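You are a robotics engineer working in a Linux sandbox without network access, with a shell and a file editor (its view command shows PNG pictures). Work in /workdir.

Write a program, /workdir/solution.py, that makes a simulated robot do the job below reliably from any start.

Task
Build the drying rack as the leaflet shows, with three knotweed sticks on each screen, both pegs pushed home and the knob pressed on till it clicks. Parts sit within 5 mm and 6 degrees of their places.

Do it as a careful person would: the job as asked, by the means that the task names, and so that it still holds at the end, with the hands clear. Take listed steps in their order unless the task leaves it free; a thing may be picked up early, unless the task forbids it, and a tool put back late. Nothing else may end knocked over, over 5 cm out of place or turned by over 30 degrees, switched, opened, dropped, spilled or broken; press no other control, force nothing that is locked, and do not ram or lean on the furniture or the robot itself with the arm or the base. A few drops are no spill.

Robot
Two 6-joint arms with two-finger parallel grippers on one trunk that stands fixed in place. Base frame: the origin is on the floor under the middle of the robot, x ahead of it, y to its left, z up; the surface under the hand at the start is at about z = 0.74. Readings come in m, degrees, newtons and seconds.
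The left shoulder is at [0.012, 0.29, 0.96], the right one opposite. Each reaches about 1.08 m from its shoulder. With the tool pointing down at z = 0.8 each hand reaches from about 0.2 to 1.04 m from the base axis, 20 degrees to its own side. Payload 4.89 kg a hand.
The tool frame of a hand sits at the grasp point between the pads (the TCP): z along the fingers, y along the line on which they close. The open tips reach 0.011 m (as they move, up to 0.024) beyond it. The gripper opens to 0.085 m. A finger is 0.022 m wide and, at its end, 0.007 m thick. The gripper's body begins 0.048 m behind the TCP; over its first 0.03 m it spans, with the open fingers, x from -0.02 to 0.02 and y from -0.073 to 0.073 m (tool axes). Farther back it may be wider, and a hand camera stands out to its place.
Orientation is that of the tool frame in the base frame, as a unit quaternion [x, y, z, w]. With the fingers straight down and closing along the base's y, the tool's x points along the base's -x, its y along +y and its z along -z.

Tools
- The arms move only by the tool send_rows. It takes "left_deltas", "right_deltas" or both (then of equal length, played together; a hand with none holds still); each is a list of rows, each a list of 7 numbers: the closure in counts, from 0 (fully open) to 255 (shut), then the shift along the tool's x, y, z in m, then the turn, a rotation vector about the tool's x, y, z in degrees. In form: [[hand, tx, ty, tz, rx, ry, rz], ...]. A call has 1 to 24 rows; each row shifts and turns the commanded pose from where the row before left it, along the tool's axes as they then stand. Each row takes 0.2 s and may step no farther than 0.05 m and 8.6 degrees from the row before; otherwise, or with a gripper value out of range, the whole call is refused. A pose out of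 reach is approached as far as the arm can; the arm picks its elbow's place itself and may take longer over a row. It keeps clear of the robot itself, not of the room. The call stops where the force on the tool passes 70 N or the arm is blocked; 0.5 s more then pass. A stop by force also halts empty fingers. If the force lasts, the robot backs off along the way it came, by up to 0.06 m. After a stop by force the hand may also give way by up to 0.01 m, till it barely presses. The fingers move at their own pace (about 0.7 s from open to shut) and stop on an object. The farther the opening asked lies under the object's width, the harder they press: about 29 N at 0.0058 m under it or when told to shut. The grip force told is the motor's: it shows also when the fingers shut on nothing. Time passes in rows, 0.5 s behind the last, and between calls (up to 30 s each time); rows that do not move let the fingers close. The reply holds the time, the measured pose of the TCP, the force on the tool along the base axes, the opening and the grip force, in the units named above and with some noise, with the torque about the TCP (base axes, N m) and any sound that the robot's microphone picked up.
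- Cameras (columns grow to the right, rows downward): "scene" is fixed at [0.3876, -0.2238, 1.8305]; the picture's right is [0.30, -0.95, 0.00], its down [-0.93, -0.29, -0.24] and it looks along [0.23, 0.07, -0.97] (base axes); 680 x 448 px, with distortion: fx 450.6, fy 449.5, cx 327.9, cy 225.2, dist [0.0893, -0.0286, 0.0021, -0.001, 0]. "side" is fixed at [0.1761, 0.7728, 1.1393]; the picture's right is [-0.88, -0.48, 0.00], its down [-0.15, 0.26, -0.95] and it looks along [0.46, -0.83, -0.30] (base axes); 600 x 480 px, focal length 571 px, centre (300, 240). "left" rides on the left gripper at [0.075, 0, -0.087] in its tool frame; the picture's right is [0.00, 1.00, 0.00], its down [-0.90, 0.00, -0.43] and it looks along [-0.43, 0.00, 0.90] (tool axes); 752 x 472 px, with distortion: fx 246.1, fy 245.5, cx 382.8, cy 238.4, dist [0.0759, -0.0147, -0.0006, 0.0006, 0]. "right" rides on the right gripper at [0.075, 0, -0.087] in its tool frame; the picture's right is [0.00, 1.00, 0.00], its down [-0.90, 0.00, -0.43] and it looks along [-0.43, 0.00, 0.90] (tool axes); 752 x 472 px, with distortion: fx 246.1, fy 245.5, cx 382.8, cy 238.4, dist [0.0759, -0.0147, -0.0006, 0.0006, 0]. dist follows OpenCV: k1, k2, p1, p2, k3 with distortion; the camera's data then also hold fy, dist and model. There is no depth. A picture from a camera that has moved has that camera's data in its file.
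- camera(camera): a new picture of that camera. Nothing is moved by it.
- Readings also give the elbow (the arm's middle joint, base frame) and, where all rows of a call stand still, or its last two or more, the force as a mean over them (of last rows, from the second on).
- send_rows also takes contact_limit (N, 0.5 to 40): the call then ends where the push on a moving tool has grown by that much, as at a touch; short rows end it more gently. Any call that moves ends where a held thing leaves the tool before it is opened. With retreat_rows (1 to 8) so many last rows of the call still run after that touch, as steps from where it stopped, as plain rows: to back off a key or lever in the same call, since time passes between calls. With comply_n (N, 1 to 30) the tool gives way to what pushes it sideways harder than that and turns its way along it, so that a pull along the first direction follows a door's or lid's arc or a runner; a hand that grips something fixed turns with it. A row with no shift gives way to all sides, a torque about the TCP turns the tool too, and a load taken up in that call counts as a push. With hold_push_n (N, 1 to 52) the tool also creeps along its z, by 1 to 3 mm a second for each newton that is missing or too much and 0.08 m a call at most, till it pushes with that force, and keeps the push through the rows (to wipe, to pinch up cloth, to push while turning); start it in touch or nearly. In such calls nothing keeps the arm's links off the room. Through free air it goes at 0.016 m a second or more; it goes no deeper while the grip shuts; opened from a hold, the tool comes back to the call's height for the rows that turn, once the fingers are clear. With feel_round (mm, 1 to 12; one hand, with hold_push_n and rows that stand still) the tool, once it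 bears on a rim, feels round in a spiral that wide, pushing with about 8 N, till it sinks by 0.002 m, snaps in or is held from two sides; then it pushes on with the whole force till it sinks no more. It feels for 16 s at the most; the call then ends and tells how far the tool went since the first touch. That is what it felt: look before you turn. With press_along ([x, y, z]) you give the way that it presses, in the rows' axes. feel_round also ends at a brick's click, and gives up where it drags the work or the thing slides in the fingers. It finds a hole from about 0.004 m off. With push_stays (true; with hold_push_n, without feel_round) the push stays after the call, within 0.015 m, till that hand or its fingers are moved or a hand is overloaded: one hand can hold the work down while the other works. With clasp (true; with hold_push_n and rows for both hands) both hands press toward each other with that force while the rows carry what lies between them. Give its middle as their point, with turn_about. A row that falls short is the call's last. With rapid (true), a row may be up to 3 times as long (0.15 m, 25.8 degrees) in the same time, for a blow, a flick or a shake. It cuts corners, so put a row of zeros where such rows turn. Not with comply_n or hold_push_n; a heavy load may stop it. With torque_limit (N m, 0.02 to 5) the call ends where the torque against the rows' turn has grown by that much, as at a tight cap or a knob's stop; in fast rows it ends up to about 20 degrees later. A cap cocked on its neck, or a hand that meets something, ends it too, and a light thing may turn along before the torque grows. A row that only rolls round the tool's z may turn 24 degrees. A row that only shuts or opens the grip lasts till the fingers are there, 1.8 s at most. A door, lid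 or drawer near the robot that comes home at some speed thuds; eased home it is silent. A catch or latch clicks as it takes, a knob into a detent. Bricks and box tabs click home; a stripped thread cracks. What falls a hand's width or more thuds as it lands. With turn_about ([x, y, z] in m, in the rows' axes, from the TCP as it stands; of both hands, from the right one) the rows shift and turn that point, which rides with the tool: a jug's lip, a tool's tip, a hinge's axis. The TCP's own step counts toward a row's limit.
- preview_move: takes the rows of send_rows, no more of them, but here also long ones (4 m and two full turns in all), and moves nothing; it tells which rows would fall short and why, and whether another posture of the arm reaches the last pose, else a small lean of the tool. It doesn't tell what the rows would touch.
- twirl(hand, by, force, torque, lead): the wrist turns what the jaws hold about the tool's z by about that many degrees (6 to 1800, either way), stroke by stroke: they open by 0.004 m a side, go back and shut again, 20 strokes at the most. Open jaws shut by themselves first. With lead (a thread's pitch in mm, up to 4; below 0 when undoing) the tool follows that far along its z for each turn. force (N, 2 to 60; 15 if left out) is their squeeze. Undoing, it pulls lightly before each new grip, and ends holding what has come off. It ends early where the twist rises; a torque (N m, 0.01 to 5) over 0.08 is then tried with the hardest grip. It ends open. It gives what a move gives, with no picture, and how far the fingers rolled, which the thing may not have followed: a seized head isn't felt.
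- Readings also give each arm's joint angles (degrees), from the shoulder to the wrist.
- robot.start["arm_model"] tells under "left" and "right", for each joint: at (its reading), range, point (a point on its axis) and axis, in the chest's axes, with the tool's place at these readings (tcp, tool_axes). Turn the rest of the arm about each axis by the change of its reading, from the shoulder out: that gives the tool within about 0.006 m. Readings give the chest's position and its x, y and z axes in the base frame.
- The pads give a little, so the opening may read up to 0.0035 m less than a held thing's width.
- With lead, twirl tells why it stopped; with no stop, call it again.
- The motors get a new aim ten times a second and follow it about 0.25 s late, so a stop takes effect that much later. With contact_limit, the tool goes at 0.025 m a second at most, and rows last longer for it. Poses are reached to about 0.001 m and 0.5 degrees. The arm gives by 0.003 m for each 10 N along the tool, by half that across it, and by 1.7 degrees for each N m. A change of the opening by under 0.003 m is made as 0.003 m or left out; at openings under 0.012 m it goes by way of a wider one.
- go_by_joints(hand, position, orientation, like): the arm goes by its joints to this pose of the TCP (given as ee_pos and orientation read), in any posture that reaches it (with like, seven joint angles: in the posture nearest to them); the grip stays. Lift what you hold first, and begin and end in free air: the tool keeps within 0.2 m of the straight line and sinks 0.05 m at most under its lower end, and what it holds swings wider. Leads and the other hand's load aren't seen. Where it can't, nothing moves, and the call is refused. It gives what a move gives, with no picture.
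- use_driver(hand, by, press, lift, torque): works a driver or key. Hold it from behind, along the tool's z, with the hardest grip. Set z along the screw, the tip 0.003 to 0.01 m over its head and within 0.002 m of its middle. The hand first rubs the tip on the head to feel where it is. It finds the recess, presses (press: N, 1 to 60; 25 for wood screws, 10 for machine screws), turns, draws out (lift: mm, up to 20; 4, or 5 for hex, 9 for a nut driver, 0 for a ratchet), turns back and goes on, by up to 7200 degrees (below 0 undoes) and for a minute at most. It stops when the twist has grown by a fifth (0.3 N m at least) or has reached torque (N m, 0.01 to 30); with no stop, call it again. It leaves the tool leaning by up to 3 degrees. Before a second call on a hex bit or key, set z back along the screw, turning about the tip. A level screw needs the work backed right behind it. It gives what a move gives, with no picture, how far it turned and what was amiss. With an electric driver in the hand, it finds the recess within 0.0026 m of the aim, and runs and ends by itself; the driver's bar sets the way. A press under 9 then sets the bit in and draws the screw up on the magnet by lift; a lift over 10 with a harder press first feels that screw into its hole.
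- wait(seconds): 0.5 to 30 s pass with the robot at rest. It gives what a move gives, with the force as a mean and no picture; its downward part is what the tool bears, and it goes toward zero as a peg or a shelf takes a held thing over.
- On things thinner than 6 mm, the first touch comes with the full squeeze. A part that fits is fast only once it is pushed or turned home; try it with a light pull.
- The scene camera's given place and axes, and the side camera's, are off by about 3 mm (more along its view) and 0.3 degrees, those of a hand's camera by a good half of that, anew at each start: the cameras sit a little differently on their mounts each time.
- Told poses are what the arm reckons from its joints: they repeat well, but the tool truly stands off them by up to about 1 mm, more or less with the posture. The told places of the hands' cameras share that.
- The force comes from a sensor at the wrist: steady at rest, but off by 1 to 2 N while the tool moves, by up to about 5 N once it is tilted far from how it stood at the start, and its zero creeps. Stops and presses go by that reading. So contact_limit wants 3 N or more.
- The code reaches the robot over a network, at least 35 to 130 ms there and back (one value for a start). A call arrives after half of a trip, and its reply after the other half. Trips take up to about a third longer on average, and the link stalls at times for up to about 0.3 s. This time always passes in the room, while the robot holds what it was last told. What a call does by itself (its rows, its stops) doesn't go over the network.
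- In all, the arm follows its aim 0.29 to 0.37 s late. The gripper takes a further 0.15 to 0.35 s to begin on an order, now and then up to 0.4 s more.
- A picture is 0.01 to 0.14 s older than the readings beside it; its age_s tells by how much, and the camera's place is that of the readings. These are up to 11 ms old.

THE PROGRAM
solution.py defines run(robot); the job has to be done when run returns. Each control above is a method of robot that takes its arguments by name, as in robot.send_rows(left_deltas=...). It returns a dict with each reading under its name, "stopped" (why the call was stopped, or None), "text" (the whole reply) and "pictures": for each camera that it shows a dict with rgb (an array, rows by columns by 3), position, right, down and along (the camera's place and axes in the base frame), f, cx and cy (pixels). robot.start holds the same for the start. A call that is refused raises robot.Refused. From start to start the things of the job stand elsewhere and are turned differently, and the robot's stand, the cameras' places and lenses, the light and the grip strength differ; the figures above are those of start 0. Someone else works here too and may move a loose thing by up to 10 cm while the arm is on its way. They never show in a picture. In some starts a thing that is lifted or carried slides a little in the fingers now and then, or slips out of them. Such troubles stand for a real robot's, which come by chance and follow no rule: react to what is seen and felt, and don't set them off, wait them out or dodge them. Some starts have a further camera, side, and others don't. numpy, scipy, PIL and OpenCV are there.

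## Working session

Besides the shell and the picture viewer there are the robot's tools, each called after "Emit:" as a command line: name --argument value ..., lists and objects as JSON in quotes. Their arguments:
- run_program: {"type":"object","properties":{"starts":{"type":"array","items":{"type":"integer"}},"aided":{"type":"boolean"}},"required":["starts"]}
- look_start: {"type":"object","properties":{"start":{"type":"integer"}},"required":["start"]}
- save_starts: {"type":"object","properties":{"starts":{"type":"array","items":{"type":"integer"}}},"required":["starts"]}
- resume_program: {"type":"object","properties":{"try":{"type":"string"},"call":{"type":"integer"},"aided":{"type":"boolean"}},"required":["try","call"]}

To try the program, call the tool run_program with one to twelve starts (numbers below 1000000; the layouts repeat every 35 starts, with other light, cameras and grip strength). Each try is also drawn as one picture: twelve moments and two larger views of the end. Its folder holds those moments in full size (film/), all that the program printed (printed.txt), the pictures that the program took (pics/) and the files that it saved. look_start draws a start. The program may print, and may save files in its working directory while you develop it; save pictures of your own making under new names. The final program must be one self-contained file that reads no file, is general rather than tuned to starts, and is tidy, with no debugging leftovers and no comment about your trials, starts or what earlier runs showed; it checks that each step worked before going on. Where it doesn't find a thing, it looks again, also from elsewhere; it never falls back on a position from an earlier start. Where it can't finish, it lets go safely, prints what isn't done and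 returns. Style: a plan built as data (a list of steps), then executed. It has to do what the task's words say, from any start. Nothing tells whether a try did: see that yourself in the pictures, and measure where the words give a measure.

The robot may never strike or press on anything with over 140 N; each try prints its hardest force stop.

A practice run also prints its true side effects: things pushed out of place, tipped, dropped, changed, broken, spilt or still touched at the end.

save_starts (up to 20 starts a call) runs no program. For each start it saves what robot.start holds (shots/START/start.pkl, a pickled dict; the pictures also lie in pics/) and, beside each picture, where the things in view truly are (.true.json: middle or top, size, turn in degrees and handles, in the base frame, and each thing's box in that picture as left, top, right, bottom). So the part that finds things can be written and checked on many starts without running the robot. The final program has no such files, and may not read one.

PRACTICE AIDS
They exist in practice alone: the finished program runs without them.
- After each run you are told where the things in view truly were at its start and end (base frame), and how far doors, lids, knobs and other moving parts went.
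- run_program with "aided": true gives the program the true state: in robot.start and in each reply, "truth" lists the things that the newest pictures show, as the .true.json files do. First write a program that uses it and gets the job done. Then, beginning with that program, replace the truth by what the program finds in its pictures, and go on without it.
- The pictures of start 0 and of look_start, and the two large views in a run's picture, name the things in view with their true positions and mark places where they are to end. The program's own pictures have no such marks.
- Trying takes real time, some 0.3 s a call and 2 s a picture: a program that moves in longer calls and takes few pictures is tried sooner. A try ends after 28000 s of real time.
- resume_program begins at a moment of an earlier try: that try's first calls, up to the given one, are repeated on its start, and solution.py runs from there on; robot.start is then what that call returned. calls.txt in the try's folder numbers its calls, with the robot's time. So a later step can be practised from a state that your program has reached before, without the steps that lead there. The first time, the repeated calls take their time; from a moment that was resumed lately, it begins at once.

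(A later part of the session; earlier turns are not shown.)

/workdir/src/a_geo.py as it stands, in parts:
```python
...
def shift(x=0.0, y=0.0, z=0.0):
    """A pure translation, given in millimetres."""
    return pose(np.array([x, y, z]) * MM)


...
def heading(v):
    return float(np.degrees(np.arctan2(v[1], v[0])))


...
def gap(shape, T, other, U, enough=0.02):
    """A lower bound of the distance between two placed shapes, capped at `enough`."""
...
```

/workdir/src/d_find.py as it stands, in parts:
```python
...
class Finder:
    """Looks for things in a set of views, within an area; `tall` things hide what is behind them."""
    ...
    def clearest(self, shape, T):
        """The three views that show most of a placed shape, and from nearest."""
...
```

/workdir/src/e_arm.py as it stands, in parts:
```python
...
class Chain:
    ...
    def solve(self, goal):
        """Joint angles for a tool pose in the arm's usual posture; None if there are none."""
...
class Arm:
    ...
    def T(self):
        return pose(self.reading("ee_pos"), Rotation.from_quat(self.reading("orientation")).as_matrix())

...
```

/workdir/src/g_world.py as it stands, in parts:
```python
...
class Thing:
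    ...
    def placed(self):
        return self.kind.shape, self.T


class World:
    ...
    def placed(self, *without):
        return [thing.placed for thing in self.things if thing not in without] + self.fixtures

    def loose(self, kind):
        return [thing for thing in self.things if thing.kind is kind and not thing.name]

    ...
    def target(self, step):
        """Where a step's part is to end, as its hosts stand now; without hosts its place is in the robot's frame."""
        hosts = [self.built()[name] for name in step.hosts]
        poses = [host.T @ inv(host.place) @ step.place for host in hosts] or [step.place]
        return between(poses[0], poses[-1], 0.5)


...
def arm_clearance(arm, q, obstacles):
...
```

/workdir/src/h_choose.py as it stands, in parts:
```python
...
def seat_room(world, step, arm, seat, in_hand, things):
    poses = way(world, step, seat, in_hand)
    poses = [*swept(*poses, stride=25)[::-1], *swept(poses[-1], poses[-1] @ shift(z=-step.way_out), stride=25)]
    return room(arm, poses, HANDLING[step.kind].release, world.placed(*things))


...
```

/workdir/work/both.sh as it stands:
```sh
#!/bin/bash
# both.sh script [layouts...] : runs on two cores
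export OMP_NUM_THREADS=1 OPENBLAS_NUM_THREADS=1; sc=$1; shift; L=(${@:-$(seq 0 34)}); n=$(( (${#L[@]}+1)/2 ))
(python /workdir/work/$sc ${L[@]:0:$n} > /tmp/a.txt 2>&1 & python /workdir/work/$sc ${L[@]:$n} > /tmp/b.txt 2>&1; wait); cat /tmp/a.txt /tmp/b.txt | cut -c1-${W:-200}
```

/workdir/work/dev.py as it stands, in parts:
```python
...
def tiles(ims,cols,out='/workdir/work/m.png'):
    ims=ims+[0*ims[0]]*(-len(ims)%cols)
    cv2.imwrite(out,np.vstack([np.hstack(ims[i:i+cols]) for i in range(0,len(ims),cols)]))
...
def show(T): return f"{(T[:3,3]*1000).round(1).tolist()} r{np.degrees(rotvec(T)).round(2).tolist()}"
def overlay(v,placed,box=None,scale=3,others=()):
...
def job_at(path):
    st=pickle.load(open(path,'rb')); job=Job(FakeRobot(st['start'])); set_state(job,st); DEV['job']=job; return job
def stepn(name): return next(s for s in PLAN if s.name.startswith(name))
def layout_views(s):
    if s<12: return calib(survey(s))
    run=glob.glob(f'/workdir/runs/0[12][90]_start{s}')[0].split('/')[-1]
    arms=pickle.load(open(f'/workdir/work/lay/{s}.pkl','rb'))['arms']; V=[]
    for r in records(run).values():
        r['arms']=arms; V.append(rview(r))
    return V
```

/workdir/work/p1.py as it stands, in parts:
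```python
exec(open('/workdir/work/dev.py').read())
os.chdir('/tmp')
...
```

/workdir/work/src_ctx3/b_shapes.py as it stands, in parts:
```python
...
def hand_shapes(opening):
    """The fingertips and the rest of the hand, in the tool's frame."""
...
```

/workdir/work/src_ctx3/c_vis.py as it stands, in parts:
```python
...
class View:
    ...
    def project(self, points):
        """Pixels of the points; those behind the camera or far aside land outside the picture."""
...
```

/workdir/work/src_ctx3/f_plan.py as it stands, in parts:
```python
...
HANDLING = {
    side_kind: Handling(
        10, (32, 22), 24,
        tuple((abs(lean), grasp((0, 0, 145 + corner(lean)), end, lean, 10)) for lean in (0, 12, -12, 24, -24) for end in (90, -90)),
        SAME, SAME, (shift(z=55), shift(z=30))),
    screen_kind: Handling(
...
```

```bash
cd /workdir && cat > work/p2.py <<'E'
exec(open('/workdir/work/dev.py').read())
os.chdir('/tmp')
def why(job,arm,poses,opening,obst):
    tips,body=hand_shapes(round(opening)); out=[]
    names={id(t.T):t.name or t.kind.name for t in job.world.things}
    if any(arm.chain.solve(T) is None for T in poses): return -99,'ik'
    for s,U in obst:
        nm=names.get(id(U),'fix')
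        out+=[(min(gap(tips,T,s,U) for T in poses)*1000,'tip:'+nm),(min(gap(body,T,s,U) for T in poses)*1000-3,'body:'+nm),(min(arm_clearance(arm,arm.chain.solve(T),[(s,U)]) for T in poses)*1000-3,'arm:'+nm)]
    v,n=min(out); return round(v,1),n
for f in sys.argv[1:]:
    job=job_at(f); w=job.world; nm=f.split('_',2)[2][:-4].replace('_',' '); step=stepn(nm); H=HANDLING[step.kind]
    print('==',f,'target',(w.target(step)[:2,3]*1000).round(),round(heading(w.target(step)[:,0])))
    for t in w.loose(step.kind):
        print('  thing',(t.T[:3,3]*1000).round(),'hx',round(heading(t.T[:,0])),'hz',round(heading(t.T[:,2])))
        for arm in job.arms:
            P=[max(why(job,arm,[t.T@sp@h,t.T@sp@h@shift(z=-50)],H.openings[-1],w.placed(t)) for sp in H.spins[:4]) for _,h in H.grasps]
            S=[max(seat_room(w,step,arm,s,inv(h),[t]) for s in step.seats) for _,h in H.grasps]
            print('   ',arm.name,'picks ok',[g for g,p in enumerate(P) if p[0]>-1],'seats ok',[g for g,p in enumerate(S) if p>-1],'why',dict(Counter(p[1] for p in P if p[0]<=-1)), 'best',max(P))
E
ls /tmp/no_*; W=260 work/both.sh p2.py /tmp/no_*
```

```text
/tmp/no_13_back_stick_of_the_top_screen.pkl
/tmp/no_13_middle_stick_of_the_top_screen.pkl
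/tmp/no_14_back_stick_of_the_top_screen.pkl
/tmp/no_19_knob.pkl
/tmp/no_1_second_peg.pkl
/tmp/no_20_knob.pkl
/tmp/no_28_top_screen.pkl
/tmp/no_2_knob.pkl
/tmp/no_31_back_stick_of_the_top_screen.pkl
/tmp/no_4_knob.pkl
/tmp/no_4_second_peg.pkl
/tmp/no_6_second_peg.pkl
== /tmp/no_13_back_stick_of_the_top_screen.pkl target [681. -67.] -154
  thing [ 552. -224.  749.] hx 90 hz -93
    left picks ok [] seats ok [0, 1, 2, 3, 4, 5, 6, 7, 8, 9, 10, 11, 12, 13, 14, 15] why {'tip:mat': 16} best (-2.1, 'tip:mat')
    right picks ok [] seats ok [0, 1, 2, 3, 4, 5, 6, 7, 8, 9, 10, 11, 12, 13, 14, 15] why {'tip:mat': 16} best (-2.1, 'tip:mat')
== /tmp/no_13_middle_stick_of_the_top_screen.pkl target [666. -36.] -154
  thing [ 520. -224.  749.] hx 91 hz 56
    left picks ok [] seats ok [0, 1, 2, 3, 4, 5, 6, 7, 8, 9, 10, 11, 12, 13, 14, 15] why {'tip:mat': 16} best (-2.3, 'tip:mat')
    right picks ok [] seats ok [0, 1, 2, 3, 4, 5, 6, 7, 8, 9, 10, 11, 12, 13, 14, 15] why {'tip:mat': 16} best (-2.3, 'tip:mat')
  thing [ 552. -224.  749.] hx 90 hz -93
    left picks ok [] seats ok [0, 1, 2, 3, 4, 5, 6, 7, 8, 9, 10, 11, 12, 13, 14, 15] why {'tip:mat': 16} best (-2.1, 'tip:mat')
    right picks ok [] seats ok [0, 1, 2, 3, 4, 5, 6, 7, 8, 9, 10, 11, 12, 13, 14, 15] why {'tip:mat': 16} best (-2.1, 'tip:mat')
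== /tmp/no_14_back_stick_of_the_top_screen.pkl target [854. -24.] -86
  thing [717. -84. 748.] hx 100 hz -96
    left picks ok [] seats ok [0, 1, 2, 3, 4, 5, 6, 7, 8, 9, 10, 11, 12, 13, 14, 15] why {'body:middle screen': 14, 'body:second side': 2} best (-7.7, 'body:second side')
    right picks ok [] seats ok [0, 1, 2, 3, 4, 5, 6, 7, 8, 9, 10, 11, 12, 13, 14, 15] why {'body:middle screen': 12, 'body:second side': 2, 'body:bottom screen': 2} best (-7.7, 'body:second side')
== /tmp/no_19_knob.pkl target [ 764. -213.] -91
  thing [604. 132. 765.] hx -58 hz 122
    left picks ok [] seats ok [0, 2, 4, 5, 7, 8, 9, 10] why {'ik': 3, 'tip:knob holder': 8} best (-2.6, 'tip:knob holder')
    right picks ok [] seats ok [0, 1, 2, 4, 5, 7, 8, 9, 10] why {'ik': 3, 'tip:knob holder': 8} best (-2.6, 'tip:knob holder')
== /tmp/no_1_second_peg.pkl target [ 604. -152.] 6
  thing [549. 155. 753.] hx 36 hz 16
    left picks ok [] seats ok [0, 1, 2, 3, 4, 5, 6, 7, 8, 9, 10, 11, 12, 13, 14, 18, 19] why {'tip:knob holder': 20} best (-1.6, 'tip:knob holder')
    right picks ok [] seats ok [0, 1, 2, 3, 4, 5, 6, 7, 14, 15] why {'tip:knob holder': 10, 'ik': 10} best (-1.9, 'tip:knob holder')
== /tmp/no_20_knob.pkl target [ 673. -159.] -100
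  thing [800. 194. 756.] hx 135 hz -45
    left picks ok [6] seats ok [0, 1, 2, 3, 4, 5, 7, 8, 9, 10] why {'ik': 9, 'body:leaflet': 1} best (8.8, 'tip:fix')
    right picks ok [] seats ok [0, 1, 2, 3, 4, 5, 7, 8, 9, 10] why {'ik': 11} best (-99, 'ik')
== /tmp/no_28_top_screen.pkl target [ 635. -109.] -90
  thing [671.  88. 749.] hx -3 hz 55
    left picks ok [] seats ok [0, 1, 2, 3, 4, 5] why {'body:first side': 2, 'arm:first side': 4} best (-12.3, 'arm:first side')
    right picks ok [] seats ok [0, 1, 2, 3, 4, 5] why {'body:first side': 2, 'arm:first side': 4} best (-12.3, 'arm:first side')
== /tmp/no_2_knob.pkl target [638. -87.] -93
  thing [504. 203. 764.] hx -78 hz 102
    left picks ok [] seats ok [0, 1, 2, 4, 5, 7, 8, 9, 10] why {'body:fix': 1, 'ik': 2, 'tip:knob holder': 8} best (-3.9, 'tip:knob holder')
    right picks ok [] seats ok [0, 1, 2, 3, 4, 5, 7, 8, 9, 10] why {'ik': 7, 'tip:knob holder': 4} best (-3.9, 'tip:knob holder')
== /tmp/no_31_back_stick_of_the_top_screen.pkl target [ 671. -209.] -90
  thing [ 728. -187.  748.] hx 90 hz 80
    left picks ok [] seats ok [0, 1, 2, 3, 4, 5, 6, 7, 8, 9, 10, 11, 12, 13, 14, 15] why {'body:top screen': 2, 'body:middle screen': 12, 'body:first side': 2} best (-14.4, 'body:middle screen')
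    right picks ok [] seats ok [0, 1, 2, 3, 4, 5, 6, 7, 8, 9, 10, 11, 12, 13, 14, 15] why {'body:middle screen': 15, 'body:first side': 1} best (-13.5, 'body:middle screen')
== /tmp/no_4_knob.pkl target [760.  -9.] -94
  thing [542. 311. 765.] hx -97 hz 83
    left picks ok [] seats ok [0, 1, 2, 3, 4, 5, 7, 8, 9, 10] why {'body:fix': 1, 'arm:fix': 1, 'ik': 1, 'tip:knob holder': 8} best (-3.1, 'tip:knob holder')
    right picks ok [] seats ok [0, 1, 2, 3, 4, 5, 7, 8, 9, 10] why {'ik': 10, 'tip:knob holder': 1} best (-3.5, 'tip:knob holder')
== /tmp/no_4_second_peg.pkl target [755. -81.] 86
  thing [603. 327. 753.] hx -93 hz 71
    left picks ok [] seats ok [3, 4, 5, 9, 10, 11, 14, 15, 16, 17] why {'tip:knob holder': 20} best (-1.1, 'tip:knob holder')
    right picks ok [] seats ok [0, 1, 2, 3, 4, 5, 6, 7, 8, 9, 10, 11, 12, 13, 14, 15, 16, 17, 18, 19] why {'ik': 12, 'tip:knob holder': 8} best (-3.9, 'tip:knob holder')
== /tmp/no_6_second_peg.pkl target [ 769. -121.] 88
  thing [909. 185. 744.] hx -22 hz -78
    left picks ok [0, 6, 7, 12, 13, 18, 19] seats ok [5, 10, 11, 14, 15, 16, 17] why {'body:leaflet': 5, 'ik': 8} best (2.9, 'tip:fix')
    right picks ok [] seats ok [0, 1, 2, 3, 4, 5, 6, 7, 8, 9, 10, 11, 12, 13, 14, 15, 16, 17, 18, 19] why {'ik': 20} best (-99, 'ik')
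```

```bash
cd /workdir && cat > work/p3.py <<'E'
exec(open('/workdir/work/dev.py').read())
ims=[]
for f in ['1_second_peg','4_second_peg','2_knob','4_knob','19_knob']:
    job=job_at(f'/tmp/no_{f}.pkl'); w=job.world; t=w.loose(stepn(f.split('_',1)[1].replace('_',' ')).kind)[0]
    V=Finder(layout_views(int(f.split('_')[0]))).clearest(*t.placed)
    for v in V[:2]:
        c=v.project(t.T[:3,3][None])[0].astype(int); c=np.clip(c,45,v.size-45)
        im=overlay(v,[t.placed,w.loose(holder_kind)[0].placed],(c[0]-45,c[1]-45,c[0]+45,c[1]+45),3); cv2.putText(im,f,(3,14),0,0.5,(0,0,255),1); ims.append(im)
    print(f,show(inv(t.T)@w.loose(holder_kind)[0].T),round(gap(*t.placed,*w.loose(holder_kind)[0].placed)*1000,1))
tiles(ims[::2]+ims[1::2],5)
E
python work/p3.py
```

```text
1_second_peg [-20.7, 23.4, -3.7] r[-0.04, -0.04, -35.64] -0.7
4_second_peg [8.4, -30.1, -3.7] r[0.02, 0.01, 91.76] 8.6
2_knob [13.1, -31.3, 22.0] r[84.86, -65.78, -76.3] 0.5
4_knob [14.4, -28.5, 13.8] r[68.8, -76.59, -62.05] -1.3
19_knob [13.7, 40.5, 18.1] r[97.48, -54.51, -87.52] 4.4
```

View /workdir/work/m.png

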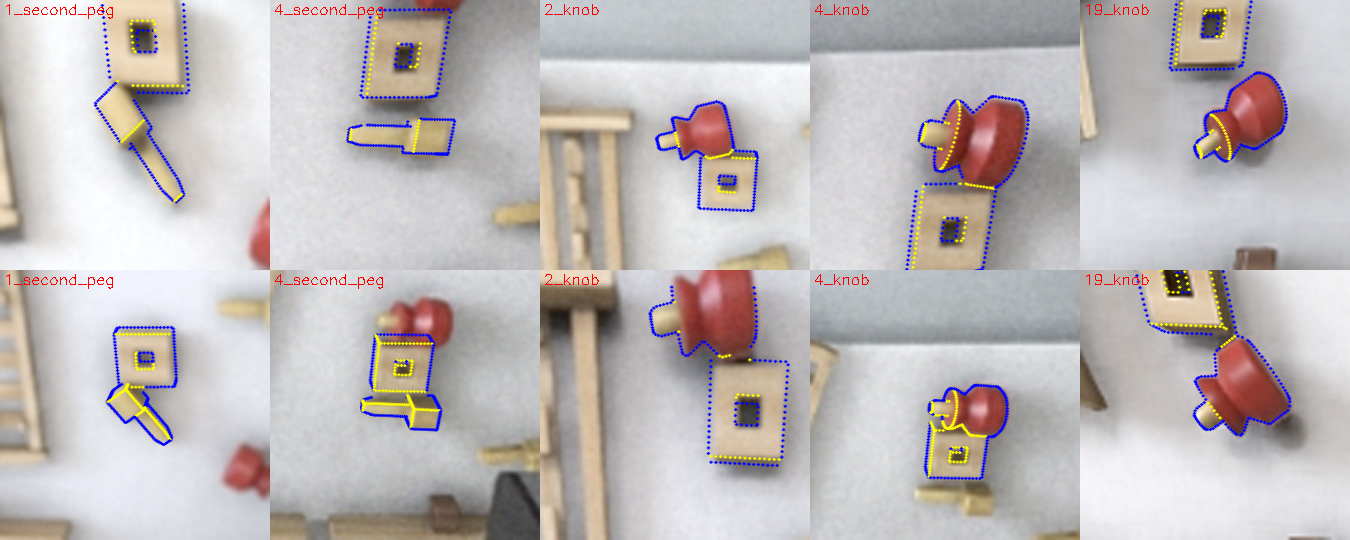

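```bash
cd /workdir; ls src work work/new; wc -l src/*.py work/new/*.py
```

```text
src:
a_geo.py
b_shapes.py
c_vis.py
d_find.py
e_arm.py
f_plan.py
g_world.py
h_choose.py
i_job.py
z_dev.py

work:
__pycache__
a.png
b.png
both.sh
build.py
c.png
cal1.py
cal2.pkl
cal2.py
cam.py
col.py
dev.json
dev.py
f1.py
f2.py
g1.py
g2.py
g3.py
g4.py
k1.py
k2.py
k3.py
k4.py
l1.py
lay
lg.sh
m.png
mk.py
mo.py
mont.py
new
o1.py
o1.txt
o2.txt
p1.py
p2.py
p3.py
pm.py
s1.py
src_ctx3
t1.py
t2.py
t3.py
tab.py
x1.py

work/new:
i_look.py
j_job.py
  180 src/a_geo.py
   93 src/b_shapes.py
  250 src/c_vis.py
  220 src/d_find.py
  135 src/e_arm.py
  121 src/f_plan.py
  116 src/g_world.py
   92 src/h_choose.py
   11 src/i_job.py
  121 src/z_dev.py
  134 work/new/i_look.py
  238 work/new/j_job.py
 1711 total
```

```bash
cd /workdir; cat src/a_geo.py src/b_shapes.py
```

```text
import copy
import itertools
from collections import Counter
from dataclasses import dataclass, field
from functools import lru_cache, reduce

import cv2
import numpy as np
from numpy.linalg import inv
from scipy.spatial import ConvexHull
from scipy.spatial.transform import Rotation

MM = 0.001
X, Y, Z = np.eye(3)


# ---------------------------------------------------------------------------
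# Poses: 4 x 4 matrices in metres; angles are given in degrees
# ---------------------------------------------------------------------------

def pose(position=(0, 0, 0), rotation=np.eye(3)):
    T = np.eye(4)
    T[:3, :3], T[:3, 3] = rotation, position
    return T


def shift(x=0.0, y=0.0, z=0.0):
    """A pure translation, given in millimetres."""
    return pose(np.array([x, y, z]) * MM)


def turn(axis, degrees):
    return pose(rotation=cv2.Rodrigues(np.asarray(axis, float) * np.radians(degrees))[0])


def apply(T, points):
    return points @ T[:3, :3].T + T[:3, 3]


def unit(v):
    return v / np.maximum(np.linalg.norm(v, axis=-1, keepdims=True), 1e-12)


def rotvec(R):
    return Rotation.from_matrix(R[:3, :3]).as_rotvec()


def heading(v):
    return float(np.degrees(np.arctan2(v[1], v[0])))


def nudged(T, twist):
    """T after a shift and a turn (radians) along its own axes."""
    return T @ pose(twist[:3], cv2.Rodrigues(np.asarray(twist[3:], float))[0])


def twist_between(A, B):
    D = inv(A) @ B
    return np.r_[D[:3, 3], rotvec(D)]


def apart(A, B):
    """Distance in millimetres and angle in degrees between two poses."""
    twist = twist_between(A, B)
    return np.linalg.norm(twist[:3]) / MM, np.degrees(np.linalg.norm(twist[3:]))


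def between(A, B, share):
    return nudged(A, share * twist_between(A, B))


def swept(*poses, stride):
    """The poses, with so many in between that no step is over `stride` millimetres or 7.5 degrees."""
    result = [poses[0]]
    for a, b in zip(poses, poses[1:]):
        distance, angle = apart(a, b)
        count = int(max(distance / stride, angle / 7.5)) + 1
        result += [between(a, b, (k + 1) / count) for k in range(count)]
    return result


# ---------------------------------------------------------------------------
# Shapes: unions of convex pieces, with points sampled along their edges
# ---------------------------------------------------------------------------

def span(value):
    return (-value, value) if np.isscalar(value) else value


def box(x, y, z):
    """Corners of a box; each extent is a (low, high) pair or a half width."""
    return np.array(list(itertools.product(span(x), span(y), span(z))), float)


def loft(*boxes):
    return np.vstack([box(*b) for b in boxes])


def lathe(*rings, sides=24):
    """Points of a convex body of revolution about z, from (radius, z) rings."""
    a = np.linspace(0, 2 * np.pi, sides, endpoint=False)
    return np.vstack([np.c_[r * np.cos(a), r * np.sin(a), np.full(sides, z)] for r, z in rings])


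def mirrored(pieces, axis):
    return list(pieces) + [p * (1 - 2 * axis) for p in pieces]


class Shape:
    """Built from point clouds in millimetres, one for each convex piece. A plain one is mere ground in pictures."""

    def __init__(self, pieces, spacing=3.0, plain=False):
        self.plain = plain
        self.corners = [np.asarray(p, float) * MM for p in pieces]
        planes, samples = [], []
        for index, points in enumerate(self.corners):
            hull = ConvexHull(points)
            planes.append(np.unique(hull.equations.round(7), axis=0))
            samples += [(index, *s) for s in self._edge_samples(hull, spacing * MM)]
        most = max(map(len, planes))
        self.planes = np.array([np.vstack([p] + [p[:1]] * (most - len(p))) for p in planes])
        owner, point, tangent, first, second = (np.array(c) for c in zip(*samples))
        self.skeleton = np.vstack([point, [p.mean(0) for p in self.corners]])
        exposed = np.ones(len(point), bool)
        for probe in (first - second, second - first, first + second):
            depth = self.distances(point + 0.1 * MM * unit(probe))
            depth[np.arange(len(point)), owner] = 1.0
            exposed &= depth.min(1) > 1e-6
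        self.points, self.tangents = point[exposed], tangent[exposed]
        self.faces = np.stack([first[exposed], second[exposed]], 1)
        self.creased = (first * second).sum(1)[exposed] < np.cos(np.radians(50))
        every = np.vstack(self.corners)
        self.low, self.high = every.min(0), every.max(0)
        self.middle = (self.low + self.high) / 2
        self.radius = np.linalg.norm(every - self.middle, axis=1).max()

    @staticmethod
    def _edge_samples(hull, spacing):
        normals = hull.equations[:, :3]
        for facet, neighbours in enumerate(hull.neighbors):
            for corner, other in enumerate(neighbours):
                if other > facet and normals[facet] @ normals[other] < 0.9999:
                    a, b = hull.points[np.delete(hull.simplices[facet], corner)]
                    count = int(np.linalg.norm(b - a) / spacing + 0.87) or 1
                    for share in (np.arange(count) + 0.5) / count:
                        yield a + share * (b - a), unit(b - a), normals[facet], normals[other]

    def distances(self, points):
        """For each point and piece a lower bound of the distance; negative inside."""
        flat = self.planes.reshape(-1, 4)
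        return (points @ flat[:, :3].T + flat[:, 3]).reshape(len(points), *self.planes.shape[:2]).max(2)

    def box_distance(self, points):
        return np.maximum(self.low - points, points - self.high).max(-1)

    def cast(self, eye, rays):
        """How many ray lengths from the eye each ray first meets the shape; inf if never."""
        reach = np.full(len(rays), np.inf)
        near = np.linalg.norm(np.cross(unit(rays), self.middle - eye), axis=1) <= self.radius
        if near.any():
            flat = self.planes.reshape(-1, 4)
            slope = (rays[near] @ flat[:, :3].T).reshape(-1, *self.planes.shape[:2])
            slope[np.abs(slope) < 1e-12] = 1e-12
            t = -(flat[:, :3] @ eye + flat[:, 3]).reshape(self.planes.shape[:2]) / slope
            enter = np.where(slope < 0, t, 0.0).max(2)
            leave = np.where(slope > 0, t, np.inf).min(2)
            reach[near] = np.where((0 < enter) & (enter < leave), enter, np.inf).min(1)
        return reach


def gap(shape, T, other, U, enough=0.02):
    """A lower bound of the distance between two placed shapes, capped at `enough`."""
    least = enough
    if np.linalg.norm(apply(T, shape.middle) - apply(U, other.middle)) < shape.radius + other.radius + enough:
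        for a, b, into in ((shape, other, inv(U) @ T), (other, shape, inv(T) @ U)):
            points = apply(into, a.skeleton)
            points = points[b.box_distance(points) < least]
            if len(points):
                least = min(least, b.distances(points).min())
    return least


# ---------------------------------------------------------------------------
# The parts and the hand, in millimetres
# ---------------------------------------------------------------------------

TABLE_Z = 0.740
MAT_Z = 0.749
SLOT_X = 66.4
SIDE_HEIGHT = 141.5
RUNNER_TOPS = (15.1, 57.3, 99.5)
NOTCH_PITCH = 34.0


def plate(length, width, z, holes):
    """A plate with square-cornered holes along x, each (centre, half length, half width)."""
    pieces, x = [], -length
    for centre, half, across in holes:
        pieces += [box((x, centre - half), width, z), *mirrored([box((centre - half, centre + half), (across, width), z)], Y)]
        x = centre + half
    return pieces + [box((x, length), width, z)]


def side_pieces():
    """Origin between the lower shoulders, runners towards +x."""
    pieces = [box(5, 55, (0, SIDE_HEIGHT)), loft((5, 30, (-20.5, 0)), (3, 28, (-24.5, -24.5))),
              box(5, 12, (SIDE_HEIGHT, 153.1)), *mirrored([box(5, (4.7, 12), (153.1, 163))], Y),
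              loft((5, 12, (163, 168)), (2.6, 9.5, (172.5, 172.5)))]
    return pieces + [loft(((5, 13), 55, (z - 7, z - 2.4)), ((5, 13), 50.3, (z, z))) for z in RUNNER_TOPS]


def screen_pieces():
    """Origin under the middle notch, pull towards -y."""
    half = [loft(((52, 60), (-55.6, 46), (0, 12)), ((54, 58), (55, 55), (2, 10))),
            *(box((x - 4.9, x + 4.9), (-55.6, 47), (0.5, 4)) for x in (18, 36)),
            *mirrored([box((33.2, 38.8), y, (4, 11.8)) for y in ((8.9, 25.1), (42.9, 46.5))], Y)]
    return [box(69, (-61.1, -55.6), (0, 22)), box(7.5, (-78.7, -61.1), (3.4, 20.7)),
            box(4.9, (-55.6, 47), (0.5, 4)), box(52, (47, 53), (0, 9.2)), *mirrored(half, X)]


HALF_TURN = turn(Z, 180)
BASE = Shape(plate(95, 62, (-32, 0), [(-SLOT_X, 5.7, 30.7), (SLOT_X, 5.7, 30.7)]), 4)
SIDE = Shape(side_pieces())
SCREEN = Shape(screen_pieces())
STICK = Shape([lathe((8, -49), (8, 49))[:, [2, 0, 1]]])
RAIL = Shape(plate(100, 22, (0, 12), [(-SLOT_X, 5.8, 13), (0, 4.4, 4.4), (SLOT_X, 5.8, 13)]), 2)
PEG = Shape([box((-15.2, 0), 6.5, (-3.9, 13.6)), loft(((0, 20.3), 3.9, 3.9), ((26.2, 26.2), 2.5, 2.5))], 1.2)
KNOB = Shape([lathe((2.9, -10.1), (4, -8.1), (4, 0)), lathe((10.9, 0), (10.9, 2), (8, 8.2)),
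              lathe((8, 8.2), (13.8, 14), (13.8, 25), (11.7, 27.4))], 1.5)
KNOB_HOLDER = Shape(plate(15, 15, (0, 12), [(0, 4.6, 4.6)]), 2)
SIDE_HOLDER = Shape([box(15, 45, (-25, -0.5))], 5)
LEAFLET = Shape([apply(turn(Y, 30), box((0, 2), 210, (0, 300)))], 8, plain=True)
TABLE = Shape([box(2000, 2000, (-100, 0))], 2000, plain=True)
CLEATS = Shape(mirrored(mirrored([box((27.5, 33), (9, 22), (-8, -2))], X), Y), plain=True)
MATS = [Shape([box(150, half, 4.5)], 8, plain=True) for half in (153, 143.5)]

CAMERA_MOUNT = pose((0.075, 0, -0.087), np.array([[0, 1, 0], [-0.9031, 0, -0.4294], [-0.4294, 0, 0.9031]]).T)
FULL_OPENING = 85.2


def tip_depth(opening):
    """How far the fingertips reach beyond the TCP; the pads swing on a link."""
    return np.sqrt(57.5 ** 2 - (opening / 2 - 5.6) ** 2) - 33.0


def pad_pieces(opening):
    inner, tip = opening / 2, tip_depth(opening)
    return mirrored([loft((11, (inner, inner + 6.5), (tip - 37.5, tip - 1.5)), (9.5, (inner, inner + 6.5), (tip, tip)))], Y)


OPEN_PADS = Shape([p + (0.15, 0, 0.5) for p in pad_pieces(FULL_OPENING)], 1)


@lru_cache(maxsize=None)
def hand_shapes(opening):
    """The fingertips and the rest of the hand, in the tool's frame."""
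    inner, tip = opening / 2, tip_depth(opening)
    swing = 0.8 * (1 - opening / FULL_OPENING) - 0.12
    knuckle = (30.6 + 31.7 * np.cos(swing), -83.5 + 31.7 * np.sin(swing))
    pivot, heel = (inner + 7.5, tip - 44.5), (inner + 25.5, tip - 51)

    def joints(half_width, *centres):
        return np.vstack([lathe((6.5, -half_width), (6.5, half_width), sides=8)[:, [2, 0, 1]] + (0, *c) for c in centres])

    def prism(half_width, *corners):
        return np.array([(x, y, z) for x, z in corners for y in span(half_width)])

    backing = box(11, (inner + 6.5, inner + 12.5), (tip - 40, tip - 6))
    links = [np.vstack([joints(15, pivot), joints(20, (13.2, -77.5))]), joints(15, pivot, heel, knuckle, (30.6, -83.5))]
    body = [loft((14, 15, (-48, -48)), (14, 39, (-98, -80))), lathe((38, -97), (38, -145), sides=12),
            box((-54, -30), 16, (-118, -82))]
    camera = [prism(13, (62, -93), (87, -81), (97, -101), (72, -113)), prism(6, (36, -108), (36, -121), (70, -94), (74, -104))]
    return Shape([*pad_pieces(opening), *mirrored([backing], Y)], 3), Shape([*mirrored(links, Y), *body, *camera], 6)
```

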